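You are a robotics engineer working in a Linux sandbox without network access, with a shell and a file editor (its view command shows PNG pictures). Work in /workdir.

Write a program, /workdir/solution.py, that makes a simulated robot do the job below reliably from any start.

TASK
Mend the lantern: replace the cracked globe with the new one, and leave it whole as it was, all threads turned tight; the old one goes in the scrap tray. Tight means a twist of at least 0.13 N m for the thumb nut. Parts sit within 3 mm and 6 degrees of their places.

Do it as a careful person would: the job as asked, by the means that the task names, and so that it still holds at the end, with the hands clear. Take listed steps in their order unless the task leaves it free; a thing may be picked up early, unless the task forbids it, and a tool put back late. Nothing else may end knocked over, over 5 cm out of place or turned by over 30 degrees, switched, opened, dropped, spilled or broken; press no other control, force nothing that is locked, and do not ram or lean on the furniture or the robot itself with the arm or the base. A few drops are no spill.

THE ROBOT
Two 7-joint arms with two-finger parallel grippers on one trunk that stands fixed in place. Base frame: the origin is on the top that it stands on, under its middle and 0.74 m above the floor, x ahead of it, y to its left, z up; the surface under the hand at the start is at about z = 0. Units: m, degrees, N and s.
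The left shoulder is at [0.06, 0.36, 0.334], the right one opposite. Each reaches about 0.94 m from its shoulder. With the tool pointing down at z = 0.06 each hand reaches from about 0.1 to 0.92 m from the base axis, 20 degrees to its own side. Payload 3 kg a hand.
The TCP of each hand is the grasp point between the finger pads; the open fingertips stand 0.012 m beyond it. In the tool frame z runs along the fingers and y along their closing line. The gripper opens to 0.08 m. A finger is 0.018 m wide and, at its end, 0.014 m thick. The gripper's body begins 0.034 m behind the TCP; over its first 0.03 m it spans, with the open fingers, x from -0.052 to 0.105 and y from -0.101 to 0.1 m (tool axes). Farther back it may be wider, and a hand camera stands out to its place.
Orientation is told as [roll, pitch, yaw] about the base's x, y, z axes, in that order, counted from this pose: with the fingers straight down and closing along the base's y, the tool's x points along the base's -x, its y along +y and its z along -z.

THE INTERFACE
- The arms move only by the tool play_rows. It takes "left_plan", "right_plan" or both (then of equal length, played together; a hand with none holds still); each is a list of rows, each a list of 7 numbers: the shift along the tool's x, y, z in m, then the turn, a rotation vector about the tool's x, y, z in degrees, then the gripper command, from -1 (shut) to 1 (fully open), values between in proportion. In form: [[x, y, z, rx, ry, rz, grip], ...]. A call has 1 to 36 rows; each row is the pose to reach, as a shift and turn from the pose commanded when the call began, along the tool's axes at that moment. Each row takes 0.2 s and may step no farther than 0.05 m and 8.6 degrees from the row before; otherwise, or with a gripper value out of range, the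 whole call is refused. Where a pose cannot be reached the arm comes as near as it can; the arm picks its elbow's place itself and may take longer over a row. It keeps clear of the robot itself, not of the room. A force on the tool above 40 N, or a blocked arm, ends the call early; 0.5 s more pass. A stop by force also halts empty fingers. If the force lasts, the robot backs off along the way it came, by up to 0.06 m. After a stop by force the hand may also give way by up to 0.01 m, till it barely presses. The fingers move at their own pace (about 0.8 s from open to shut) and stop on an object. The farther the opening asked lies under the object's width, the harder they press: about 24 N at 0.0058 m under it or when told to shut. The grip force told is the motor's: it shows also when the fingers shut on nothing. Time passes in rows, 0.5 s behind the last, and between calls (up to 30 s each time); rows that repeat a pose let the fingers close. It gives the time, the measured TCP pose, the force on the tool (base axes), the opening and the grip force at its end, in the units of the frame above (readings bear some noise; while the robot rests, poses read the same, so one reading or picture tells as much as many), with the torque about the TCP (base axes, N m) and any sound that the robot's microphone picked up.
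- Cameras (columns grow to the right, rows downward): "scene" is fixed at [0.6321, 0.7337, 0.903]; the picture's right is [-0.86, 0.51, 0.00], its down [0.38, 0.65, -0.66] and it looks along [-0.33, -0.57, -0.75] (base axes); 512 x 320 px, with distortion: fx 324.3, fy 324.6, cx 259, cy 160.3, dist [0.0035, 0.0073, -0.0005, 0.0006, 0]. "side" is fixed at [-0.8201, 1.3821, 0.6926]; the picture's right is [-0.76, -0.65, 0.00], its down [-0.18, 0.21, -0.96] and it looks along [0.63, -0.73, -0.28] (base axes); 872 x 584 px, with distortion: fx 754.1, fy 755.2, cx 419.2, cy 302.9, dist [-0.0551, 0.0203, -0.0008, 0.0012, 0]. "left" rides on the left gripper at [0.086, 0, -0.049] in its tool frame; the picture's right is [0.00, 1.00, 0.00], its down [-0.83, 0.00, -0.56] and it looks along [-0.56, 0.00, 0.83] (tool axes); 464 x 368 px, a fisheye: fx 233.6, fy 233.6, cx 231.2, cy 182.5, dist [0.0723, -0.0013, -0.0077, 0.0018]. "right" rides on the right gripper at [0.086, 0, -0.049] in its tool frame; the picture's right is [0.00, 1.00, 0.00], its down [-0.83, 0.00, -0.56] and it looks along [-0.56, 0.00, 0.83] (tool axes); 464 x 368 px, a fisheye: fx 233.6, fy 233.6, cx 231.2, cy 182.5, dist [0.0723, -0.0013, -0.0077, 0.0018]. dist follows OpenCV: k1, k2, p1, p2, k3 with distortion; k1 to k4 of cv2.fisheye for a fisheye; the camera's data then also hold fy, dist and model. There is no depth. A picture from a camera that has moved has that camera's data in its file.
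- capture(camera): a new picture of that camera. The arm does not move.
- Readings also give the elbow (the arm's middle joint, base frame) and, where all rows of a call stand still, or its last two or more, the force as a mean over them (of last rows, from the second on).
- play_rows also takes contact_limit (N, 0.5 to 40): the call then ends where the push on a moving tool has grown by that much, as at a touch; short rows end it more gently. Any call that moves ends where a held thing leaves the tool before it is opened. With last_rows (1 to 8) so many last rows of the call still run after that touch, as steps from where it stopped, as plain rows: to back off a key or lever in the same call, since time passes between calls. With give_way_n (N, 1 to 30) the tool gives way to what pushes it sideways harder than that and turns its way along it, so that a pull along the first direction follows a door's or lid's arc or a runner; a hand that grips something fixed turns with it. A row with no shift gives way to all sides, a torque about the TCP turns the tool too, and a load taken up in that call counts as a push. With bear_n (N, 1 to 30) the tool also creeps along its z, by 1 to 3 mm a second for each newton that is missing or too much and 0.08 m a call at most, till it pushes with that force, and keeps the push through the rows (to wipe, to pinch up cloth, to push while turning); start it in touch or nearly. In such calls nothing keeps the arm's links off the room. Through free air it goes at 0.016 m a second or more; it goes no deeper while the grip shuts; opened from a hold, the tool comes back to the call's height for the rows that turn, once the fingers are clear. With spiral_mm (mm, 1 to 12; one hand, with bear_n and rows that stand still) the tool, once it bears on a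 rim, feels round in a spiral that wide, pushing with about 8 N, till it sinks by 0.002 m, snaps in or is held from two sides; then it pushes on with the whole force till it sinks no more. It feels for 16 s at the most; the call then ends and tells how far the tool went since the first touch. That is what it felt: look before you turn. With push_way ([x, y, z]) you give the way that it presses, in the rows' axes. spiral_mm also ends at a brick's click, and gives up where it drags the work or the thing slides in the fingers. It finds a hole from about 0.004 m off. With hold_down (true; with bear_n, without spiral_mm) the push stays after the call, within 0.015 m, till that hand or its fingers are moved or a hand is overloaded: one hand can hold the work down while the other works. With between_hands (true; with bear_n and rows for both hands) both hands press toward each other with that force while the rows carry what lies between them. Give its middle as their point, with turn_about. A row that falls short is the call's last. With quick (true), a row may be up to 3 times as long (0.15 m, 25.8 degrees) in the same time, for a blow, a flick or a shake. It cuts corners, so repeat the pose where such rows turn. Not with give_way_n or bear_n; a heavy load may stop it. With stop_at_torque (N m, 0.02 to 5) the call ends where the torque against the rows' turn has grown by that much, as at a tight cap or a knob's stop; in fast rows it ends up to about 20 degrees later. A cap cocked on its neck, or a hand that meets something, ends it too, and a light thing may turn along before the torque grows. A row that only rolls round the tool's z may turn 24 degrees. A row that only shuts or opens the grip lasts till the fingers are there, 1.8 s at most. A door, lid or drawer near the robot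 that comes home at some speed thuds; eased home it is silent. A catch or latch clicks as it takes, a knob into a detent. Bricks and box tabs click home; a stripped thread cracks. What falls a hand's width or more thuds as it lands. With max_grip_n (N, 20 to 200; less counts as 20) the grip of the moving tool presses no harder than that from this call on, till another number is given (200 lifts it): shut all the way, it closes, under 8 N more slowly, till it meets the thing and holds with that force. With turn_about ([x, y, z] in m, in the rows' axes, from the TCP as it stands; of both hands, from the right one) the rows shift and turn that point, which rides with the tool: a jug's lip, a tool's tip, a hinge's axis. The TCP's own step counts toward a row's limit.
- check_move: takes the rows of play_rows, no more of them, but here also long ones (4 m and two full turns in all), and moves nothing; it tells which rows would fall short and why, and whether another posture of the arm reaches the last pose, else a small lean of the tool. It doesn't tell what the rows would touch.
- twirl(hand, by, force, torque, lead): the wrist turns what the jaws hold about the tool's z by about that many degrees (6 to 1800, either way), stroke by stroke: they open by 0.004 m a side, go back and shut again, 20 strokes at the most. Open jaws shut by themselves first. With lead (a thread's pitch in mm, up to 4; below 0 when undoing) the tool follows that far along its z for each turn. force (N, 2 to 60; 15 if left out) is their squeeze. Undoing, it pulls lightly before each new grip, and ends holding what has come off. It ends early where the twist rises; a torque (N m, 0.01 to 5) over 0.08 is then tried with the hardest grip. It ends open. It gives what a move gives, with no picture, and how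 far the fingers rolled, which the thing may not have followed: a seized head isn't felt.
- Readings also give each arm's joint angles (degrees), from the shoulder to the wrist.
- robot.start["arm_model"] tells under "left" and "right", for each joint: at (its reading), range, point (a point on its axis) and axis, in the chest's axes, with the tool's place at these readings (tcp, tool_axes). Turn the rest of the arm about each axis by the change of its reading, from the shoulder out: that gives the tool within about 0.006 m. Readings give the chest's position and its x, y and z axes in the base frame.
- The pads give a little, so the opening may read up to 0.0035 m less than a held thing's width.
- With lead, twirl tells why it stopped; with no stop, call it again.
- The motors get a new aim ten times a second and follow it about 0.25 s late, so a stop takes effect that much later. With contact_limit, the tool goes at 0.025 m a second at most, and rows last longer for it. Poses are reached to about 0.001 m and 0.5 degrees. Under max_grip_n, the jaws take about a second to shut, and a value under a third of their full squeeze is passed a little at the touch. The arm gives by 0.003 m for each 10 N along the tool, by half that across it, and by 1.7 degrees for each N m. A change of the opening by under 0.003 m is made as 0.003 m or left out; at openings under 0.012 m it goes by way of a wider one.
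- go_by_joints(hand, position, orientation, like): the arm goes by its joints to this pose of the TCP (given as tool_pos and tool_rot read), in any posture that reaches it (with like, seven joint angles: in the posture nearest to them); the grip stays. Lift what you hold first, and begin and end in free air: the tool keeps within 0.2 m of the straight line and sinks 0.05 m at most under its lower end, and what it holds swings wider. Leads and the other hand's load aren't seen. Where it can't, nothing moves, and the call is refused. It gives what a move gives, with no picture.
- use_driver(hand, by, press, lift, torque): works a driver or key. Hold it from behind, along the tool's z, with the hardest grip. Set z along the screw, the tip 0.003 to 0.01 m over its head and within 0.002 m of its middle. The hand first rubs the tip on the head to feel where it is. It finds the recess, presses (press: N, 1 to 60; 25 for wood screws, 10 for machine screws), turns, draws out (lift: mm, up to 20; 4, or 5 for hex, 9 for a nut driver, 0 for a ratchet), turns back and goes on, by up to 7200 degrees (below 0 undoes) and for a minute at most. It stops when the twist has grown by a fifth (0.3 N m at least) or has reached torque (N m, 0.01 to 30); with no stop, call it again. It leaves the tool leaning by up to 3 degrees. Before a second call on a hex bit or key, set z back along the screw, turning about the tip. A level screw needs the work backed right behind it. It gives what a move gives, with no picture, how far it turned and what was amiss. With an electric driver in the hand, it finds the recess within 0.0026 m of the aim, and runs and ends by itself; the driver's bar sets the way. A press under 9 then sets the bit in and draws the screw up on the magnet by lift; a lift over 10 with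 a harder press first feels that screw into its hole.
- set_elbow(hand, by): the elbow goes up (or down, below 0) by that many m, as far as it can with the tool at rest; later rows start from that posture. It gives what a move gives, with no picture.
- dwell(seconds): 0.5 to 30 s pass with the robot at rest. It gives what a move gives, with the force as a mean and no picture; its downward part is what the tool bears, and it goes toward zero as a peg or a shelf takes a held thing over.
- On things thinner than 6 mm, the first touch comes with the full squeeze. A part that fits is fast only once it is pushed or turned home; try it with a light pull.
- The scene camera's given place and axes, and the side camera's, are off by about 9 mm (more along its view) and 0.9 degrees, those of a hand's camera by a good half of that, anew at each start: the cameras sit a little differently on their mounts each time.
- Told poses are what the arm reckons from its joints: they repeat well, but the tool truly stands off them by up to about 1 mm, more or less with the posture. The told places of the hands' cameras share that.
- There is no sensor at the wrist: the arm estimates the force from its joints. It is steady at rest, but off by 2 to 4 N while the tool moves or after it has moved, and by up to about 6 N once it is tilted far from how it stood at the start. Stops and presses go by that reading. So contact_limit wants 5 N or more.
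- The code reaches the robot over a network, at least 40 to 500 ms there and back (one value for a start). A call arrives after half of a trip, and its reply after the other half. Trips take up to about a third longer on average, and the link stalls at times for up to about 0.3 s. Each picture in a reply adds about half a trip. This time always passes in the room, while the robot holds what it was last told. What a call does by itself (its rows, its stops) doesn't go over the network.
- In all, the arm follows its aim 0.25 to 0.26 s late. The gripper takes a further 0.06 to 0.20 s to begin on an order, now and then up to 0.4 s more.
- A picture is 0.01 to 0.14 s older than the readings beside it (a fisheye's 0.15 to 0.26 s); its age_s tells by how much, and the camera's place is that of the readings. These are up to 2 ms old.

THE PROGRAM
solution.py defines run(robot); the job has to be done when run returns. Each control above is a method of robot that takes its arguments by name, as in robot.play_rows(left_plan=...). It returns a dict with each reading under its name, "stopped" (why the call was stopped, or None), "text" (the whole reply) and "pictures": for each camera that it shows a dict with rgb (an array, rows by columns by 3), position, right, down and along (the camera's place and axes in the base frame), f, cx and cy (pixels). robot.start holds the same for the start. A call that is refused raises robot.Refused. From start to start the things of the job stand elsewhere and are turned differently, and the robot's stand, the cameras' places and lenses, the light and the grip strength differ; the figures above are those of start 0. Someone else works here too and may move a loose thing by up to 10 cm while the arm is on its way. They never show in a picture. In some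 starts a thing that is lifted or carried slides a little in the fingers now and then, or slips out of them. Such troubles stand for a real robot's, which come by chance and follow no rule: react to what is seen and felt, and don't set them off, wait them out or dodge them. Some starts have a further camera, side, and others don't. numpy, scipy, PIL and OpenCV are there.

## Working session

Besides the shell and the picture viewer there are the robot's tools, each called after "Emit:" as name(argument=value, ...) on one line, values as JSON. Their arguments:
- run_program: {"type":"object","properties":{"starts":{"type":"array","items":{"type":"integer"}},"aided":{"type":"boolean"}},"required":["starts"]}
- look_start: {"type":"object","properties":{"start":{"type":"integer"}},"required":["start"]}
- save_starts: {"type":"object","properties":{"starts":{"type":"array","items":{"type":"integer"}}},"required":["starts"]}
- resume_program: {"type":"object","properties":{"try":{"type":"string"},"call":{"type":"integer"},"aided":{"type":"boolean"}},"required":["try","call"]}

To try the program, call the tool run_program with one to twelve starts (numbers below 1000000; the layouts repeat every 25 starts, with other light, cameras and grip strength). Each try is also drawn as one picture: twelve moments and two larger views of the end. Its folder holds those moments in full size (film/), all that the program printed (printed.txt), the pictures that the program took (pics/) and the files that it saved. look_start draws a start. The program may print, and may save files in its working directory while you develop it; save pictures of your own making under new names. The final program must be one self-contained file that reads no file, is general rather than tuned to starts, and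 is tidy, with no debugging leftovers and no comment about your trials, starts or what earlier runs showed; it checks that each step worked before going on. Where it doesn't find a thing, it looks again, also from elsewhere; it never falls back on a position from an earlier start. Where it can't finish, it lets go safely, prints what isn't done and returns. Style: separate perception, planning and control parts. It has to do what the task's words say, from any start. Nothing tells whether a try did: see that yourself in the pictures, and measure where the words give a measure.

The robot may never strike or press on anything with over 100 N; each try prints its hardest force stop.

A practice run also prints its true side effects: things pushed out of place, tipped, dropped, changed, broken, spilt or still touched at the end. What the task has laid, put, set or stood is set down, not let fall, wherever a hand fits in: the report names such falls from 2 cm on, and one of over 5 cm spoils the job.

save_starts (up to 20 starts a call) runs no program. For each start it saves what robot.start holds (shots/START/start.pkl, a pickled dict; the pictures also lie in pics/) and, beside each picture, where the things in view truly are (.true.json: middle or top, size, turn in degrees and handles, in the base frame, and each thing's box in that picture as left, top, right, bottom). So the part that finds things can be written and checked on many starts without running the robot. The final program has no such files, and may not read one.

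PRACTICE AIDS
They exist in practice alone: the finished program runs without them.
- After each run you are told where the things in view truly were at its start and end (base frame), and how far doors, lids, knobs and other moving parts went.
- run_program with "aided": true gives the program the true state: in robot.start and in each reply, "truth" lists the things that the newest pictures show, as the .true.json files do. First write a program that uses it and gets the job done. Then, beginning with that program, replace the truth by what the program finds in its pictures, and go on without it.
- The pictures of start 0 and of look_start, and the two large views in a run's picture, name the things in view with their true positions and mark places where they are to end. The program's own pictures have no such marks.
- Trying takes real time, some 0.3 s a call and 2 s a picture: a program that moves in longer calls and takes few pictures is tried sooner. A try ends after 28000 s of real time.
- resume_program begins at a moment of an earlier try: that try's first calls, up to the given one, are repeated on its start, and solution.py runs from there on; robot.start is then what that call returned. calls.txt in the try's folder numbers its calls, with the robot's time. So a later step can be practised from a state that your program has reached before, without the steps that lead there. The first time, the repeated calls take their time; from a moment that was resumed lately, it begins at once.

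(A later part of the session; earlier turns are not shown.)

```bash
cd /workdir; cat src/50_control.py src/52_thread.py src/60_job.py
```

```text
# ---------------------------------------------------------------- control

class Arm:
    """One arm of the robot: its readings, and moves in the base frame."""

    def __init__(self, robot, hand):
        self.robot, self.hand = robot, hand
        self.grip, self.tilt = 1., 0.
        self.read(robot.start)
        self.aim = self.point, self.axes

    def read(self, reply):
        self.point = np.array(reply[self.hand + '_tool_pos'])
        self.axes = Rotation.from_euler('xyz', reply[self.hand + '_tool_rot'], degrees=True).as_matrix() @ FINGERS_DOWN
        self.joints = np.array(reply[self.hand + '_joint angles'])
        self.force = np.array(reply[self.hand + '_contact_force'])
        self.torque = np.array(reply[self.hand + '_torque'])
        self.opening = reply[self.hand + '_opening']
        self.stopped = reply.get('stopped') or ('out of reach' in reply['text'] and 'the pose is out of reach')

    @property
    def heading(self):
        return heading_of(self.aim[1])

    def call(self, control, aim=None, **arguments):
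        """Use one of the robot's controls. aim is the pose that it should end at, if that is known."""
        try:
            reply = getattr(self.robot, control)(**arguments)
        except self.robot.Refused as refusal:
            raise Trouble(f'{control} was refused: {refusal}') from None
        self.read(reply)
        arrived = (aim and not self.stopped and np.linalg.norm(aim[0] - self.point) < 0.006
                   and np.linalg.norm(aim[1] - self.axes) < 0.04)
        self.aim = aim if arrived else (self.point, self.axes)
        if control == 'go_by_joints' or abs(tilt_of(self.aim[1]) - self.tilt) > 4:
            self.tilt = tilt_of(self.aim[1])
        return reply

    def play(self, poses, **options):
        """Go through these poses, one a row. Tells whether all were played."""
        for first in range(0, len(poses), 36):
            (origin, axes), some = self.aim, poses[first:first + 36]
            rows = [[*(axes.T @ (point - origin)), *Rotation.from_matrix(axes.T @ turned).as_rotvec(degrees=True), self.grip]
                    for point, turned in some]
            self.call('play_rows', some[-1], **{self.hand + '_plan': np.round(rows, 6).tolist()}, **options)
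            if self.stopped:
                return False
        return True

    def path(self, stops, step):
        """Poses along straight lines through the stops. Each is a point with the turn and the pitch up to there."""
        poses = [self.aim]
        for *point, turn, pitch in stops:
            origin, axes = poses[-1]
            self.tilt += pitch
            lean = Rotation.from_matrix(tool_axes(heading_of(axes), self.tilt) @ axes.T)
            count = int(max(np.linalg.norm(point - origin) / step, np.hypot(turn, np.degrees(lean.magnitude())) / 8)) + 1
            if len(stops) == 1 or count > 1 or turn or np.linalg.norm(point - origin) > 0.001:
                poses += [(origin + share * (point - origin),
                           (Rotation.from_euler('z', share * turn, degrees=True) * lean ** share).as_matrix() @ axes)
                          for share in np.arange(1, count + 1) / count]
        return poses[1:]

    def line(self, point, turn=0., step=0.03):
        return self.path([(*point, turn, 0)], step)

    def move_through(self, stops, step=0.04):
        """Move through free air."""
        if not self.play(self.path(stops, step)) or np.linalg.norm(self.point - stops[-1][:3]) > 0.006:
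            raise Trouble(f'the {self.hand} hand did not get there: {self.stopped}')

    def move(self, point, turn=0., step=0.03):
        self.move_through([(*point, turn, 0)], step)

    def feel(self, point, step, limit):
        """Move slowly till a touch. Tells whether the point was reached."""
        return self.play(self.line(point, step=step), contact_limit=limit)

    def settle(self, point):
        """Take out what the joints' friction leaves between the aim and the tool."""
        for _ in range(2):
            if np.linalg.norm(point - self.point) > 0.0005:
                self.play(self.line(self.aim[0] + point - self.point))

        letting_go = self.grip == -1 and opening > 0
        self.grip = float(np.clip(opening / 0.04 - 1, -1, 1))
        self.play([self.aim])
        if letting_go:
            self.aim = self.point, self.aim[1]

    def shut_on(self, part):
        self.set_grip(0)
        if self.stopped or abs(self.opening - part.width) > 0.003:
            raise Trouble(f'the fingers did not get the {part.name}')

    def withdraw(self):
        """Open the fingers and go up into free air."""
        if self.opening < OPEN - 0.003:
            self.set_grip(OPEN)
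        if self.point[2] < ENTRY_HEIGHT - 0.005:
            self.feel(entry_point(self.aim[0] + LOOK_RISE * UP), 0.005, 15)

    def go(self, postures):
        """Go through these postures by the joints, in steps so short that the arm keeps to the straight way."""
        for start, goal in zip([self.joints] + postures, postures):
            count = int(np.ceil(np.abs(goal - start).max() / 40 - 0.02))
            for share in np.arange(1, count + 1) / max(count, 1):
                joints = start + share * (goal - start)
                point, axes = tool_pose(self.hand, joints)
                angles = Rotation.from_matrix(axes @ FINGERS_DOWN).as_euler('xyz', degrees=True)
                self.call('go_by_joints', (point, axes), hand=self.hand, position=point.tolist(),
                          orientation=angles.tolist(), like=joints.tolist())
                astray = np.linalg.norm(np.subtract(*arm_balls(self.hand, [joints, self.joints])[0][:, 9:]), axis=1).max()
                if self.stopped or astray > 0.06:
                    raise Trouble(f'the {self.hand} arm did not get to its posture: {self.stopped}')

    def roll(self, turn):
        """Turn the upright tool on the spot, in long steps."""
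        point, axes = self.aim
        turns = np.linspace(0, turn, int(abs(turn) / 22) + 2)[1:]
        if not self.play([(point, axes @ Rotation.from_euler('z', -angle, degrees=True).as_matrix()) for angle in turns]):
            raise Trouble(f'the {self.hand} hand could not turn: {self.stopped}')

    def seek_hole(self):
        """Bear down lightly and feel round till the held part sinks."""
        self.play([self.aim] * 3, bear_n=7, spiral_mm=5, push_way=(self.aim[1].T @ -UP).tolist())

    def capture(self):
        """A picture from the hand's camera, taken once the arm is at rest."""
        time.sleep(0.3)
        return self.robot.capture(camera=self.hand)['pictures'][self.hand]


OFF_THREAD = THREAD + 240   # so far from its seat the nut is surely free
TIGHT = 0.13                # N m
REGRIP = NUT.width + 0.016  # the opening between two strokes


class Thread:
    """Turns the thumb nut stroke by stroke, and counts how far it is from its seat."""

    def __init__(self, handler):
        self.handler = handler
        self.undone, self.tight = 0., True
        self.arm = self.swing = self.first = self.slack = self.home = None

    def foot(self):
        """Where the nut's foot is on the rod."""
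        return self.handler.world.feet[LANTERN] + (NUT.seat + LEAD * np.clip(self.undone, 0, THREAD)) * UP

    def approach(self):
        """Bring the fingers round the nut, and find the headings between which the hand can roll there."""
        handler = self.handler
        plan = next(filter(None, (handler.planner(slack).turning() for slack in SLACKS)), None)
        if plan is None:
            raise Trouble('there is no way to turn the thumb nut')
        self.arm = arm = handler.approach(NUT, plan)
        for self.slack in SLACKS:
            ways, there = handler.present(arm, self.slack), handler.world.stack(NUT)
            self.swing = [arm.heading + ways.free_turn(sense, skip=there) for sense in (-1, 1)]
            if self.span() >= LEAST_SWING * self.slack:
                break
        else:
            raise Trouble('there is no room to turn the thumb nut')
        self.first = arm.heading
        arm.set_grip(REGRIP)
        self.home = self.foot()

    def span(self):
        return self.swing[1] - self.swing[0]

    def heading(self):
        """The hand's heading, counted as in the swing."""
        return self.first + wrapped(self.arm.heading - self.first)

    def leave(self):
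        self.arm.roll(self.first - self.heading())
        self.handler.leave(self.arm, NUT, NUT.fit)

    def wind_up(self, turn):
        """Bring the open fingers to a heading from which they can make this turn, and centre them on the nut.

        The arm's posture creeps from stroke to stroke. Once that has used up half of its room, the hand comes anew.
        The lantern creeps toward the side on which the hand is off centre, so the hand aims a little against its drift.
        """
        ways, there = self.handler.present(self.arm, self.slack / 2), self.handler.world.stack(NUT)
        if not all(len(ways.follow(ways['point'], end - self.heading(), skip=there)) for end in self.swing):
            self.leave()
            self.approach()
        arm = self.arm
        if not self.swing[0] - 2 <= self.heading() + turn <= self.swing[1] + 2:
            arm.roll(self.swing[int(turn < 0)] - self.heading())
        self.handler.check_place(arm, NUT, whole=False)
        drift = (self.foot() - self.home) * LEVEL
        point = grasp_point(self.foot() - np.clip(0.2 * drift, -0.002, 0.002), 0., NUT.fit)
        arm.move(point)
        arm.settle(point)

    def stroke(self, turn, pressed=False):
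        """Turn the nut, against the clock for turn > 0, and let go of it. Gives the twist that was left in the hand.

        A pressed stroke bears on the nut, so that the lantern stays put under a firm twist.
        """
        self.wind_up(turn)
        arm = self.arm
        arm.shut_on(NUT)
        if pressed:
            arm.play(arm.line(arm.aim[0] - 0.003 * UP))
            arm.play(arm.line(arm.aim[0] - 0.001 * UP, turn))
        else:
            if turn < 0:
                arm.play(arm.line(arm.aim[0] - 0.001 * UP))
            arm.roll(turn)
        twist = arm.torque[2]
        arm.set_grip(REGRIP)
        self.undone += turn
        self.handler.world.feet[NUT] = self.foot()
        return (arm.torque[2] - twist) * np.sign(turn)

    def undo(self):
        """Loosen the nut, and run it up till it lies free on the rod's end."""
        self.approach()
        self.tight = False
        while self.undone < 80:
            self.stroke(20, pressed=True)
        while self.undone < OFF_THREAD:
            self.stroke(min(self.span(), OFF_THREAD - self.undone + 10))
        self.leave()

    def tighten(self):
        """Run the nut down till shortly before its seat, then feel for the seat and tighten in short strokes.

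        A single reading of the twist may come out too low, so several firm ones have to add up.
        """
        self.approach()
        while self.undone > 100:
            self.stroke(-min(self.span(), self.undone - 90))
        twists = []
        while not self.tight:
            if self.undone < -720:
                raise Trouble('the thumb nut does not get tight')
            twists.append(self.stroke(-8 if twists else -18, pressed=True))
            if twists[0] < 0.07 or (len(twists) > 2 and max(twists[1:]) < 0.05):
                twists = []
            firm = [twist for twist in twists if twist > 0.06]
            self.tight = len(twists) > 2 and max(twists) > TIGHT and (sum(firm) > 0.45 or len(twists) > 7)
        self.leave()


# ---------------------------------------------------------------- the job

SYMMETRY = {GUARD: 90, HOOD: 30}    # turns that leave a part as it was
MOST_STEPS, MOST_TROUBLES = 70, 15


class Job:
    """The steps of the job. Each is chosen by where the parts are, so that a failed one is taken up again."""

    def __init__(self, robot):
        self.handler = Handler(robot)
        self.thread = Thread(self.handler)
        self.spots = None
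        self.in_the_way = False    # whether the new globe has to go to another spot first

    @property
    def world(self):
        return self.handler.world

    def on_lantern(self, part):
        return part in self.world.stack(LANTERN)

    def seat(self, part):
        return self.thread.foot() if part is NUT else self.world.feet[LANTERN] + part.seat * UP

    def look_over(self):
        self.handler.survey()
        self.spots = self.handler.planner().share_out_table(self.handler.postures())
        place = self.world.feet[NEW_GLOBE]
        self.in_the_way = np.linalg.norm(self.spots.get(NEW_GLOBE, place) - place) > 0.001

    def make_room(self):
        self.park(NEW_GLOBE, NEW_GLOBE.loose)
        self.in_the_way = False

    def stage(self, part, grasps, goal):
        """Move a part to a spot from which it can be taken to the goal."""
        for slack in SLACKS:
            spots = self.handler.planner(slack).spots_in_reach(part, grasps, goal, self.world.free_spots(part))
            if self.handler.move_part(part, part.loose, spots):
                return
        raise Trouble(f'there is no way to move the {part.name}')

    def park(self, part, grasps):
        """Move a part to the spot that is kept for it, or else to any free one. Tells whether there was a way."""
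        free = self.world.free_spots(part)
        kept = [spot for spot in free if part in self.spots and np.linalg.norm(spot - self.spots[part]) < 0.022]
        return self.handler.move_part(part, grasps, kept, slacks=SLACKS[:2]) or self.handler.move_part(part, grasps, free)

    def take_off(self, part):
        if part is NUT:
            self.thread.undone -= 720    # should it not come off, it is undone some more
        if not self.park(part, [part.fit]):
            if self.on_lantern(NEW_GLOBE):
                raise Trouble(f'there is no way to take off the {part.name}')
            self.stage(NEW_GLOBE, [NEW_GLOBE.fit], self.seat(NEW_GLOBE))

    def stand_up(self, part):
        if self.on_lantern(part):
            self.take_off(part)
        elif not self.park(part, TIPPINGS[part][self.world.lying[part][1]]):
            raise Trouble(f'there is no way to stand the {part.name} up')

    def fit(self, part):
        if part is NUT:
            self.thread.undone = THREAD
        move, goal = self.handler.move_part, self.seat(part)
        turns = ANY_TURN[(ANY_TURN + self.handler.turned[part]) % SYMMETRY.get(part, 15) == 0]
        if part is REFLECTOR and OLD_GLOBE not in self.world.stack(part):
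            top = self.world.feet[OLD_GLOBE] + (REFLECTOR.seat - OLD_GLOBE.seat) * UP
            if not move(part, part.loose, [top]):
                raise Trouble('there is no way to take up the reflector')
        elif not (move(part, [part.fit], [goal], turns, SLACKS[:2]) or move(part, [part.fit], [goal])):
            self.stage(part, [part.fit], goal)

    def scrap(self):
        self.handler.missing = [TRAY]
        self.handler.seek()
        goal = self.world.feet[TRAY] + TRAY_FLOOR * UP
        if not self.handler.move_part(OLD_GLOBE, OLD_GLOBE.loose, [goal]):
            self.stage(OLD_GLOBE, OLD_GLOBE.loose, goal)

    def steps_left(self):
        """What is still to be done, in its order: each step in words and as a function."""
        handler, steps = self.handler, []
        if self.spots is None:
            return [('find the things and mend the lantern', self.look_over)]
        if handler.load:
            return [(f'put down the {handler.load.part.name}', handler.put_away)]
        if handler.missing:
            steps.append((f'look for the {handler.missing[0].name}', handler.seek))
        steps += [(f'stand the {part.name} up', partial(self.stand_up, part)) for part in self.world.lying
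                  if not (part is OLD_GLOBE and TRAY in self.world.stack(part) and self.on_lantern(REFLECTOR))]
        if self.in_the_way:
            steps.append(('move the new globe aside', self.make_room))
        old = self.on_lantern(OLD_GLOBE)
        if old and self.on_lantern(NUT) and self.thread.undone < OFF_THREAD:
            steps.append(('undo the thumb nut', self.thread.undo))
        steps += [(f'take off the {part.name}', partial(self.take_off, part))
                  for part in (NUT, HOOD, GUARD, OLD_GLOBE) if old and self.on_lantern(part)]
        for part in (NEW_GLOBE, REFLECTOR, OLD_GLOBE, GUARD, HOOD, NUT):
            if part is OLD_GLOBE and TRAY not in self.world.stack(part):
                steps.append(('put the cracked globe in the tray', self.scrap))
            if part is not OLD_GLOBE and (old or not self.on_lantern(part)):
                steps.append((f'put on the {part.name}', partial(self.fit, part)))
        if old or not self.thread.tight:
            steps.append(('tighten the thumb nut', self.thread.tighten))
        return steps

    def run(self):
        troubles = 0
        for _ in range(MOST_STEPS):
            steps = self.steps_left()
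            if not steps or troubles == MOST_TROUBLES:
                break
            words, step = steps[0]
            print(words)
            try:
                step()
            except Trouble as trouble:
                print(f'  {trouble}')
                troubles += 1
                self.handler.recover()
        left = [words for words, _ in self.steps_left()]
        self.handler.finish()
        print('Not done: ' + '; '.join(left) if left else 'The lantern is mended.')


def run(robot):
    Job(robot).run()
```

```bash
cd /workdir; cat src/51_handler.py
```

```text
# Views of the table for the right hand, mirrored for the left: the camera's place, the hand's heading.
SURVEY = (((0.38, -0.45, 0.56), 180.), ((0.60, -0.28, 0.56), 90.), ((0.32, -0.12, 0.56), 150.), ((0.28, 0.10, 0.54), 100.))
AROUND = grid(0.132, 0.004)     # the shifts by which a thing may have been moved


@dataclass
class Load:
    """What a hand has hold of."""
    arm: Arm
    part: Part
    grasp: Grasp
    stack: dict     # the feet of the part and its riders, from the part's foot
    places: list    # where it came from, and where it was to go

    def foot(self):
        """Where the part's foot is, if it has not slid."""
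        return self.arm.point - grasp_point(0, self.arm.heading, self.grasp)

    def gone(self):
        return self.arm.opening < self.part.width - 0.005 or 'left the tool' in str(self.arm.stopped)


class Handler:
    """Looks at parts and moves them, and keeps track of where they are."""

    def __init__(self, robot):
        self.arms = {hand: Arm(robot, hand) for hand in HANDS}
        self.random = np.random.default_rng(0)
        unknown = np.all([np.linalg.norm(map_points() - ARM_FOOT * m, axis=-1) > 0.19 for m in MIRROR.values()], 0)
        self.world = World(TALL * unknown, unknown)
        self.sight = None
        self.load = None
        self.missing = []                                # things that are not known to be at their places
        self.turned = dict.fromkeys(WHOLE + (NEW_GLOBE,), 0.)
        self.attempt, self.failed = None, []             # parts with their plans

    def planner(self, slack=1.):
        return Planner(self.world, self.random, slack, self.failed)

    def postures(self):
        return {hand: arm.joints for hand, arm in self.arms.items()}

    def present(self, arm, slack):
        """The arm as it stands, as the one way to go on from."""
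        return Ways(self.world, arm.hand, slack, joints=arm.joints[None], point=arm.aim[0][None],
                    heading=np.array([arm.heading]), tilt=np.array([arm.tilt]))

    # Moves that keep clear of what is known

    def by_joints(self, arm, goal):
        route = self.planner().route(arm.hand, arm.joints, goal, idle=self.arms[other(arm.hand)].joints)
        if route is None:
            raise Trouble(f'there is no way for the {arm.hand} arm')
        arm.go(route)

    def rest(self, arm):
        if np.abs(arm.joints - self.world.rest(arm.hand)).max() > 6:
            self.by_joints(arm, self.world.rest(arm.hand))

    def travel(self, arm, goal):
        """Put the other arm out of the way and take this one to a posture."""
        self.rest(self.arms[other(arm.hand)])
        self.by_joints(arm, goal)

    def check_way(self, arm, point, turn=0., **check):
        if not len(self.present(arm, 0.02).follow(point[None], turn, **check)):
            raise Trouble(f'the way of the {arm.hand} hand is not free')

    def glide(self, arm, point, turn=0., step=0.03, **check):
        """Move the tool along a straight line."""
        self.check_way(arm, point, turn, **check)
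        arm.move(point, turn, step)

    # Looking

    def picture_from(self, arm, points, headings, tilt):
        """A picture from one of these poses of the tool; None if the arm gets to none."""
        ways = self.planner().postures(arm.hand, points, headings, tilt, 200)
        for joints in ways.best(3, np.abs(ways['joints'] - arm.joints).max(1) / 40)['joints']:
            try:
                self.travel(arm, joints)
                return arm.capture()
            except Trouble as trouble:
                print(f'  {trouble}')
        return None

    def look_round(self, scatter):
        """Views of the whole table, from about the usual places."""
        pictures = {hand: [] for hand in HANDS}
        for hand in HANDS[::-1]:
            for place, heading in SURVEY:
                heading *= MIRROR[hand][1]
                place = place * MIRROR[hand] + self.random.uniform(-scatter, scatter, 3) * LEVEL
                point = place - tool_axes(heading, CAMERA_TILT) @ CAMERA
                picture = self.picture_from(self.arms[hand], [point], [heading], CAMERA_TILT)
                pictures[hand] += [picture] if picture else []
        if not (self.sight or all(pictures.values())):
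            raise Trouble('the hands cannot look over the table')
        self.sight = self.sight or Sight(pictures)
        return [self.sight.view(hand, picture) for hand, some in pictures.items() for picture in some]

    def survey(self):
        """Find the lantern, the tray and the new globe, and map all else."""
        for arm in self.arms.values():
            arm.move(np.append(arm.point[:2], 0.48))
        views = []
        for scatter in (0., 0.08, 0.15):
            views += self.look_round(scatter)
            top, feet = table_top(views), {}
            for stack in ({part: part.seat * UP for part in WHOLE}, {TRAY: 0 * UP}, {NEW_GLOBE: 0 * UP}):
                shift = self.sight.search(views, stack, top, feet.items())
                if shift is None:
                    print(f'  the {next(iter(stack)).name} is not to be seen')
                    break
                feet |= shifted(stack, shift)
            else:
                self.world = World(clutter_heights(views, top, feet), top).changed(feet)
                return
        raise Trouble('not all things of the job are to be seen')

    def look(self, arm):
        return self.sight.view(arm.hand, arm.capture(), arm.opening)

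    def look_down(self, place):
        """A list with a view from above the place, or from near there. It is empty if no hand gets there."""
        headings = np.arange(0., 360., 30)
        for aside, height in ((0., 0.34), (0.1, 0.36), (0.15, 0.45)):
            eyes = place * LEVEL + height * UP - aside * level(headings)
            for arm in sorted(self.arms.values(), key=lambda arm: np.linalg.norm(arm.point - place)):
                picture = self.picture_from(arm, eyes - tool_axes(headings, CAMERA_TILT) @ CAMERA, headings, CAMERA_TILT)
                if picture:
                    return [self.sight.view(arm.hand, picture)]
        return []

    def locate(self, view, thing, whole=True):
        """Correct the place of a thing and of all on the same spot. Gives those that the view does not show."""
        if thing in self.world.lying:
            return [] if self.confirm([view], thing, self.world.feet[thing]) else [thing]
        spot = self.world.stack(thing)
        stack = {part: foot for part, foot in spot.items() if part not in self.world.lying}
        shift = self.sight.find([view], stack, AROUND, self.world.others(spot))
        if shift is None:
            return [part for part in stack if not part.fit][:1] or list(stack)
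        self.world.feet |= shifted(spot, shift * LEVEL)
        top = max(stack, key=lambda part: stack[part][2] + part.height * (part is not ROD))
        return [top] if whole and top.fit and len(stack) > 1 and not self.sight.shows(view, shifted(stack, shift), top) else []

    def check_place(self, arm, thing, whole=True):
        """See that a thing is about where it should be, and correct its place."""
        before = self.world.feet[thing]
        self.missing = self.locate(self.look(arm), thing, whole)
        if self.missing:
            raise Trouble(f'the {self.missing[0].name} is not to be seen')
        if np.linalg.norm(self.world.feet[thing] - before) > 0.02:
            raise Trouble(f'the {thing.name} has been moved')

    # Finding what is missing

    def poses(self, views, part, places, grain):
        """How the part may rest at these places of the table, or on what is near them, the likeliest first."""
        feet, others = self.world.feet, self.world.others(self.missing + [part])
        found = self.sight.find_fallen([view.without(others) for view in views], part, places[apart(places, others)],
                                       (0, *TIPPINGS[part]), grain)
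        base = {REFLECTOR: OLD_GLOBE, HOOD: None, NUT: None}.get(part, LANTERN)
        if base and base not in self.world.lying and np.linalg.norm(places - feet[base] * LEVEL, axis=1).min(initial=1) < 0.03:
            seat = feet[base] + (part.seat - base.seat) * UP
            places = np.concatenate([seat + grid(0.021, 0.003) + rise * UP for rise in (0, 0.008)])
            found += self.sight.find_fallen(views, part, places, (0, 10), grain)
        return [pose for _, pose in sorted(found, key=lambda entry: -entry[0])]

    def confirm(self, views, part, place):
        """Note how the part rests, if these close views show it near the place."""
        world, poses = self.world, self.poses(views, part, place * LEVEL + grid(0.03, 0.003), 'fine')
        if not poses:
            return False
        place, (heading, lean) = poses[0][:3], poses[0][3:]
        world.lying.pop(part, None)
        if place[2] > 0.03:
            world.feet[part] = place + (part.fit.height - part.height / 2) * np.sin(np.radians(lean)) * level(heading)
        else:
            world.feet[part] = place * LEVEL + TRAY_FLOOR * UP * (TRAY in world.things_at(place))
        if lean > 45 or LANTERN in world.things_at(place):
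            world.lying[part] = heading, min(TIPPINGS[part], key=lambda rest: abs(rest - lean))
        return True

    def trace(self, views, thing):
        """Search the views for a thing, and take a closer look where it seems to be. Tells whether it is there."""
        world, seen = self.world, []
        if not thing.fit:
            stack = shifted(world.stack(thing), -world.feet[thing])
            shift = self.sight.search(views, stack, world.open, world.others(stack))
            world.feet |= {} if shift is None else shifted(stack, shift)
            return shift is not None
        for pose in self.poses(views, thing, covered(views, world.open), 'coarse'):
            if len(seen) < 3 and all(np.linalg.norm(pose[:2] - place[:2]) > 0.03 for place in seen):
                seen.append(pose[:3])
                if self.confirm(self.look_down(pose[:3]), thing, pose[:3]):
                    return True
        return False

    def seek(self):
        """Look for the first thing that is missing: from above its last place, then all over the table."""
        thing = self.missing[0]
        views = self.look_down(self.world.feet[thing])
        if views and thing not in self.world.lying and (len(self.world.stack(thing)) > 1 or not thing.fit):
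            if not self.locate(views[0], thing):
                self.missing = [part for part in self.missing if part not in self.world.stack(thing)]
                return
        for scatter in (0., 0.1, None):
            if views and self.trace(views, thing):
                self.missing.remove(thing)
                return
            views = self.look_round(scatter) if scatter is not None else []
        raise Trouble(f'the {thing.name} is nowhere to be seen')

    # Taking

    def close_in(self, arm, entry, thing, grasp, rise=0.):
        """Go to a posture over a thing, down to where the hand looks at it, and correct its place.

        The grasp is that of a part whose foot is so far above the thing's.
        """
        self.travel(arm, entry)
        if arm.point[2] > look_point(self.world.feet[thing] + rise * UP, arm.heading, grasp)[2] + 0.03:
            self.check_place(arm, thing, whole=False)
            self.glide(arm, look_point(self.world.feet[thing] + rise * UP, arm.heading, grasp), skip=self.world.stack(thing))
        self.check_place(arm, thing)

    def approach(self, part, plan):
        """Bring the open fingers round the part. Gives the arm."""
        arm, grasp, feet = self.arms[plan.hand], plan.grasp, self.world.feet
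        there, lie, turn = self.world.stack(part), self.world.lying.get(part), 0.
        self.attempt = part, plan
        self.close_in(arm, plan.entry, part, grasp)
        if grasp.spin is not None:
            heading, lean = self.world.lying.get(part, (0, 0))
            turn = (heading - lie[0] + 90) % 180 - 90 if lean == 90 else wrapped(heading - lie[0]) * (lean < 180)
            if lean != lie[1] or abs(turn) > 20:
                raise Trouble(f'the {part.name} lies otherwise than it seemed')
        point, above = (place(feet[part], arm.heading + turn, grasp) for place in (grasp_point, look_point))
        self.check_way(arm, point, turn, skip=there)
        arm.move(point + 0.7 * (above - point), turn)
        if not (arm.feel(point, 0.005, 12) or np.linalg.norm(arm.point - point) < 0.003):
            raise Trouble(f'the fingers met something on their way to the {part.name}')
        arm.settle(point)
        return arm

    def take(self, part, plan):
        arm, world = self.approach(part, plan), self.world
        arm.shut_on(part)
        foot = world.feet[part]
        self.load = Load(arm, part, plan.grasp, {thing: world.feet.pop(thing) - foot for thing in world.riders(part)}, [foot])
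        for thing in self.load.stack:
            world.lying.pop(thing, None)

    def way_on(self, goals, turns):
        """The best way to take the load to one of the goals, or None."""
        load = self.load
        world = self.world.changed(shifted(load.stack, load.foot()))
        for slack in (*SLACKS, 0.1) if len(goals) else ():
            ways = Planner(world, self.random, slack).carry_ways(self.present(load.arm, slack), load.part, load.grasp,
                                                                 np.array(goals), np.array(turns), 500)
            if len(ways):
                return ways.best(1, ways['effort']).first()
        return None

    def check_load(self):
        if self.load.gone():
            raise Trouble(f'the {self.load.part.name} has slipped out of the fingers')

    def draw_off(self, point):
        """Lift the load off the rod, and see at first that the lantern stays behind."""
        arm, part = self.load.arm, self.load.part
        start = arm.aim[0]
        free = arm.feel(start + 0.014 * UP, 0.005, 12)
        self.check_load()
        if not free or part is NUT and self.sight.raised(self.look(arm).without([(NUT, self.load.foot())]), self.world.stack(LANTERN)):
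            arm.move(start, step=0.002)
            raise Trouble(f'the {part.name} does not come off')
        self.check_load()
        arm.move(point)

    # Placing

    def right_load(self):
        """See how the load sits in the fingers. If it has slid, allow for that. Tells whether it had."""
        load, arm = self.load, self.load.arm
        foot = load.foot()
        shift, lean = self.sight.hold(self.look(arm), shifted(load.stack, foot))
        if np.linalg.norm(shift * [1, 1, 1.5]) < 0.003 and abs(lean) < 3:
            return False
        self.glide(arm, arm.aim[0] + 0.008 * UP, step=0.01, skip=self.world.things_at(foot))
        arm.tilt -= lean
        load.grasp = Grasp(arm.tilt, load.grasp.height - shift[2], load.grasp.short + shift @ level(arm.heading))
        return True

    def sink(self, goal, meeting):
        """Lower the load till it is borne, slowly where it meets the lantern or its goal. Gives the gap that is left."""
        arm, rise = self.load.arm, self.load.grasp.height
        stages = ((meeting, 0.005), (meeting - 0.012, 0.002), (goal[2] + 0.004, 0.005))
        stages = [(height, step, 12) for height, step in stages if height > goal[2] + 0.003] + [(goal[2] - 0.006, 0.0008, 8)]
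        for height, step, limit in stages:
            if height + rise < arm.aim[0][2] - 0.0005:
                arrived = arm.feel(np.append(arm.aim[0][:2], height + rise), step, limit)
                self.check_load()
                if not arrived:
                    return self.load.foot()[2] - goal[2]
        raise Trouble(f'nothing bears the {self.load.part.name}')

    def lower(self, goal, beneath):
        """Set the load on its goal. Where it stops short, see whether it has slid, or else feel for the hole."""
        load, arm, gaps = self.load, self.load.arm, [1.]
        fits = any(thing is not TRAY for thing in beneath)
        meeting = load.part.meets + 0.004 if LANTERN in beneath else goal[2] + 0.012 * fits
        moved = fits
        for _ in range(6):
            if moved:
                point = grasp_point(np.append(goal[:2], load.foot()[2]), arm.heading, load.grasp)
                self.glide(arm, point, step=0.005, skip=beneath)
                arm.settle(point)
            gaps.append(self.sink(goal, meeting))
            if gaps[-1] < 0.003 or not fits and gaps[-2] - 0.002 < gaps[-1] < 0.025:
                return
            moved = fits and self.right_load()
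            if fits and not moved and load.foot()[2] < meeting:
                arm.seek_hole()
        raise Trouble(f'the {load.part.name} does not go down')

    def leave(self, arm, part, grasp):
        """Let go of a part, see that it stands where it should, and go up."""
        there = self.world.stack(part)
        arm.set_grip(OPEN)
        self.glide(arm, look_point(self.world.feet[part], arm.heading, grasp), skip=there)
        if part not in self.missing:
            self.check_place(arm, part)
        self.glide(arm, entry_point(arm.aim[0]), skip=there)

    def carry(self, way):
        """Take the load to its goal, set it there and let go. A part that was tipped has to be looked for anew."""
        load, goal, stops = self.load, way['goal'], way['stops']
        tipped, beneath = load.grasp.put, self.world.things_at(goal)
        load.places.append(goal)
        if LANTERN in self.world.things_at(load.foot()):
            self.draw_off(stops[1, :3])
            stops = stops[2:]
        load.grasp = load.grasp.put or load.grasp
        self.turned[load.part] += way['turn']
        load.arm.move_through(stops)
        self.lower(goal, beneath)
        self.world.feet |= shifted(load.stack, goal)
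        self.load, self.missing = None, [load.part] if tipped else []
        self.leave(load.arm, load.part, load.grasp)

    def move_part(self, part, grasps, goals, turns=ANY_TURN, slacks=SLACKS):
        """Take a part to one of the goals. Tells whether there was a way.

        Each hand has its own small error, so the one that is to fit a part first looks for itself at what it goes on.
        """
        plan = next(filter(None, (self.planner(slack).transfer(part, grasps, goals, self.postures(), turns) for slack in slacks)), None)
        if plan is None:
            return False
        arm, feet, goal = self.arms[plan.hand], self.world.feet, plan.goal
        for base in [thing for thing in self.world.things_at(goal) if thing not in (TRAY, part)][:1]:
            self.attempt = part, plan
            self.close_in(arm, plan.exit, base, plan.grasp, goal[2] - feet[base][2])
            self.glide(arm, entry_point(arm.aim[0]), skip=self.world.stack(base))
            goal, goals = np.append(feet[base][:2], goal[2]), []
        self.take(part, plan)
        way = self.way_on([goal], turns) or self.way_on([goal, *goals], ANY_TURN)
        if way is None:
            raise Trouble(f'there is no way on for the {part.name}')
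        self.carry(way)
        return True

    # After a trouble

    def put_away(self):
        """Set the load down where it came from, or else on any free spot."""
        origin = self.load.places[0]
        back = [origin] * (LANTERN not in self.world.things_at(origin))
        way = self.way_on(back, ANY_TURN) or self.way_on(self.world.free_spots(self.load.part), ANY_TURN)
        if way is None:
            raise Trouble(f'there is no way to put the {self.load.part.name} down')
        self.carry(way)

    def recover(self):
        """Account for a load that has slipped out or has not left its place, and get empty hands into free air."""
        load = self.load
        if self.attempt and not (load and load.gone()):
            self.failed.append(self.attempt)
        if load and (load.gone() or np.linalg.norm(load.foot() - load.places[0]) < 0.003):
            under = [place for place in load.places if np.linalg.norm((load.foot() - place) * LEVEL) < 0.035]
            self.world.feet |= shifted(load.stack, under[0] if under else load.foot() * LEVEL)
            self.load, self.missing = None, list(load.stack)
        self.attempt = None
        for arm in () if self.load else self.arms.values():
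            with suppress(Trouble):
                arm.withdraw()

    def finish(self):
        """Set down what is still held, and take the hands out of the way."""
        if self.load:
            with suppress(Trouble):
                self.load.arm.feel(self.load.arm.aim[0] - (self.load.foot()[2] + 0.006) * UP, 0.002, 8)
            self.load = None
            self.recover()
        for arm in self.arms.values():
            with suppress(Trouble):
                self.rest(arm)
```

```bash
cd /workdir; ls runs | tail -30; cat dev/watch.py; cat dev/tt.py; tail -12 runs/035_start10/log.txt | cut -c1-300; ls runs/035_start10
```

```text
032_start14
032_start18
032_start2
032_start21
032_start22
032_start5
032_start7
032_start8
033_start0
033_start10
033_start11
033_start12
033_start13
033_start14
033_start2
033_start3
033_start4
033_start5
033_start6
033_start9
034_start11
034_start12
034_start13
034_start14
035_start0
035_start10
035_start11
035_start13
035_start14
035_start4
# dev harness: the real program, with a log that compares its estimates with the truth (when aided)
import pickle,builtins,traceback
SPY=None
def print(*a,echo=None):
    t=' '.join(map(str,a))
    with open('log.txt','a') as f: builtins.print(f'{SPY.calls:4d} {SPY.last["time_s"]:6.0f}',t,file=f)
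    if echo or echo is None and (t.startswith('  ') and not t.startswith('   ') or t.startswith(('Not done','The lantern'))): builtins.print(SPY.calls,t[:200])
NAMES={'thumb nut':'thumb nut','hood':'lantern hood','guard':'wire guard','reflector':'lantern reflector','new globe':'new globe','cracked globe':'cracked globe','lantern':'lantern base','rod':'lantern base','tray':'scrap tray'}
class Spy:
    def __init__(s,robot):
        s.r=robot; s.Refused=robot.Refused; s.start=s.last=robot.start; s.truth={}; s.seen=set(); s.n=s.calls=0; s.job=None; s.file=''; s.note(robot.start)
    def note(s,rep):
        t=rep.get('truth')
        if t:
            t=t['things'] if isinstance(t,dict) else t; s.seen={x['name'] for x in t}
            for x in t: s.truth[x['name']]=x
    def __getattr__(s,name):
        def f(**kw):
            s.calls+=1; rep=getattr(s.r,name)(**kw); s.note(rep)
            if rep.get('stopped'): print('      [stop]',name,rep['stopped'][:110])
            if rep.get('heard'): print('      [heard]',rep['heard'])
            if name=='capture':
                c=kw['camera']; s.n+=1; fs=[x.name for x in traceback.extract_stack()]; H=s.job.handler
                tag=next((t for t,k in(('survey','look_round'),('seek','look_down'),('held','right_load'),('lift','draw_off'),('left','leave'),('look','approach'),('stroke','wind_up'),('base','close_in')) if k in fs),'x')
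                s.file=f'p{s.n:03d}_{c[0]}_{tag}'; pic=rep['pictures'][c]; cv2.imwrite(s.file+'.png',pic['rgb'][:,:,::-1])
                meta=dict(feet={k.name:v for k,v in H.world.feet.items()},part=H.load and H.load.part.name,load=H.load and {k.name:v+H.load.foot() for k,v in H.load.stack.items()})
                pickle.dump(dict(pic={k:v for k,v in pic.items() if k!='rgb'},truth=dict(s.truth),seen=s.seen,hand=c,meta=meta,read={k:v for k,v in s.last.items() if k not in('pictures','truth','text','arm_model')}),open(s.file+'.pkl','wb'))
                for p,g in H.world.feet.items():
                    f=true_foot(p); t=s.truth.get(NAMES[p.name],{})
                    if f is not None and NAMES[p.name] in s.seen and p is not ROD and (np.linalg.norm(f-g)>(.012 if p is TRAY else .007) or t.get('tilt',0)>2): print('      [truth]',s.file,p.name,'off',mm(f-g),'tilt',t.get('tilt'))
            else: s.last=rep
            return rep
        return f
def mm(v): return (np.asarray(v)*1e3).round(1).tolist()
def true_foot(part):
    t=SPY.truth.get(NAMES[part.name])
    if t is None: return None
    c=np.array(t['centre'],float)
    if part is TRAY: return c*LEVEL
    if part in(LANTERN,ROD):
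        a=np.radians(t['yaw']); return np.array([c[0]-.003*np.cos(a),c[1]-.003*np.sin(a),0])
    return c-part.height/2*UP
def wrap(cls,name,after,before=None):
    old=getattr(cls,name)
    def new(s,*a,**k):
        b=before and before(s,*a,**k); r=old(s,*a,**k); after(s,r,b,*a,**k); return r
    setattr(cls,name,new)
def yaws():
    T=SPY.truth
    return f"base {T['lantern base']['yaw']} nut {T['thumb nut']['yaw']} rel {(T['thumb nut']['yaw']-T['lantern base']['yaw'])%360} z {T['thumb nut']['centre'][2]}" if 'thumb nut' in T and 'lantern base' in T else ''
_find=Sight.find
def find(views,stack,shifts,others=(),grain='fine'):
    r=_find(views,stack,shifts,others,grain); p=min(stack,key=lambda p:stack[p][2]); f=true_foot(p); top=max(stack,key=lambda q:stack[q][2]+q.height*(q is not ROD))
    print('      find',SPY.file,p.name,len(stack),*(['NONE'] if r is None else ['shift',mm(r),'q',match(views,stack,r[None],grain)[0].round(2),'top',match(views,stack,r[None],grain,top)[0].round(2),'err',f is not None and mm((stack[p]+r-f)[:2])])); return r
Sight.find=staticmethod(find)
_hold=Sight.hold
def hold(view,stack):
    r=_hold(view,stack); p=next(iter(stack)); f=true_foot(p)
    print('      hold',SPY.file,p.name,mm(r[0]),'lean',round(r[1],1),'true',f is not None and (mm(f-stack[p]),SPY.truth[NAMES[p.name]]['tilt'])); return r
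Sight.hold=staticmethod(hold)
wrap(Handler,'approach',lambda *a:0,lambda s,part,plan:print('    ',plan.hand,'tilt',plan.grasp.tilt,'hd',plan.heading,'goal',plan.goal is not None and plan.goal.round(2),'merit',round(plan.merit,1)))
wrap(Handler,'sink',lambda s,r,b,goal,meeting:print('      sink gap',mm(r),'off',mm(s.load.foot()-goal),'force',s.load.arm.force))
wrap(Handler,'carry',lambda *a:0,lambda s,way:print('     carry high',way['high'],'turn',way['turn'],'goal',way['goal'].round(3)))
wrap(Handler,'recover',lambda s,r,b:print('     recovered; missing',[p.name for p in s.missing],'load',s.load and s.load.part.name))
wrap(Arm,'seek_hole',lambda s,r,b:print('      seek_hole',mm(s.point-b),SPY.last['text'][:0]),lambda s:s.point)
_fallen=Sight.find_fallen
def find_fallen(views,part,places,leans,grain):
    r=_fallen(views,part,places,leans,grain); t=SPY.truth.get(NAMES[part.name],{})
    print('      fallen',SPY.file,part.name,grain,len(places),[(round(q,2),p[:3].round(3).tolist(),p[3:].round().tolist()) for q,p in r[:3]],'true',t.get('centre'),t.get('tilt'),t.get('yaw')); return r
Sight.find_fallen=staticmethod(find_fallen)
wrap(Thread,'stroke',lambda s,r,b,turn,pressed=False:print('      stroke',round(turn),'undone',round(s.undone),'twist',round(r,2),'before:',yaws()))
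wrap(Thread,'undo',lambda s,r,b:print('    undone',round(s.undone),yaws()))
wrap(Thread,'tighten',lambda s,r,b:print('    tight',round(s.undone),'from',b,'to',yaws(),echo=bool(SPY.truth)),lambda s:yaws())
wrap(Job,'look_over',lambda s,r,b:print('    spots',{p.name:f[:2].round(2).tolist() for p,f in s.spots.items()}))
def run(robot):
    global SPY
    SPY=Spy(robot); SPY.job=Job(SPY)
    try: SPY.job.run()
    except Exception: print('CRASH',traceback.format_exc()[-900:],echo=True)
def rel():
    T=SPY.truth; return wrapped(T['thumb nut']['yaw']-T['lantern base']['yaw']),T['lantern base']['yaw']
def run(robot):
    global SPY
    SPY=Spy(robot); J=SPY.job=Job(SPY); H=J.handler; T=J.thread
    try:
        J.look_over(); T.approach(); arm=T.arm; T.wind_up(-45); out=[]
        for k in range(16):
            a=arm.torque[2]; f=arm.force; arm.set_grip(0); o=arm.opening; b=arm.torque[2]; g=arm.force; arm.set_grip(REGRIP)
            out.append(f"{(arm.heading-SPY.truth['thumb nut']['yaw'])%30:.0f}:{o*1e3:.1f},{b-a:.2f},{rel()[0]:.0f}"); arm.roll(-3)
        print('  ',' '.join(out[:8])); print('  ',' '.join(out[8:]),SPY.last[arm.hand+'_grip_force'])
        for k in range(3):
            while T.undone<80+7*k: T.stroke(20,pressed=True)
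            T.undone=25-rel()[0]; T.undone=rel()[0]-25; T.tight=False
            T.leave(); T.tighten(); print('  FINAL',rel(),round(T.undone)); T.undone=0; T.approach()
    except Exception: print('CRASH',traceback.format_exc()[-500:],echo=True)
 198    297       find p024_r_stroke lantern 7 shift [0.4, -0.0, 0.2] q 0.6 top 0.44 err [-0.6, -1.2]
 205    307       stroke -8 undone -75 twist 0.09 before: base -148.0 nut -166.0 rel 342.0 z 0.186
 207    310 CRASH ", line 1548, in leave
    self.glide(arm, look_point(self.world.feet[part], arm.heading, grasp), skip=there)
    ~~~~~~~~~~^^^^^^^^^^^^^^^^^^^^^^^^^^^^^^^^^^^^^^^^^^^^^^^^^^^^^^^^^^^^^^^^^^^^^^^^
  File "solution.py", line 1286, in glide
    self.check_way(arm, point, turn, **check)
    ~~~~~~~~~~~~~~^^^^^^^^^^^^^^^^^^^^^^^^^^^
  File "solution.py", line 1282, in check_way
    raise Trouble(f'the way of the {arm.hand} hand is not free')
<run_path>.Trouble: the way of the right hand is not free

calls.txt
film
film.png
log.txt
p001_r_survey.pkl
p001_r_survey.png
p002_r_survey.pkl
p002_r_survey.png
p003_r_survey.pkl
p003_r_survey.png
p004_r_survey.pkl
p004_r_survey.png
p005_l_survey.pkl
p005_l_survey.png
p006_l_survey.pkl
p006_l_survey.png
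p007_l_survey.pkl
p007_l_survey.png
p008_l_survey.pkl
p008_l_survey.png
p009_r_look.pkl
p009_r_look.png
p010_r_stroke.pkl
p010_r_stroke.png
p011_r_stroke.pkl
p011_r_stroke.png
p012_r_stroke.pkl
p012_r_stroke.png
p013_r_stroke.pkl
p013_r_stroke.png
p014_r_stroke.pkl
p014_r_stroke.png
p015_r_left.pkl
p015_r_left.png
p016_r_look.pkl
p016_r_look.png
p017_r_stroke.pkl
p017_r_stroke.png
p018_r_stroke.pkl
p018_r_stroke.png
p019_r_stroke.pkl
p019_r_stroke.png
p020_r_stroke.pkl
p020_r_stroke.png
p021_r_stroke.pkl
p021_r_stroke.png
p022_r_stroke.pkl
p022_r_stroke.png
p023_r_stroke.pkl
p023_r_stroke.png
p024_r_stroke.pkl
p024_r_stroke.png
pics
printed.txt
solution.py
```

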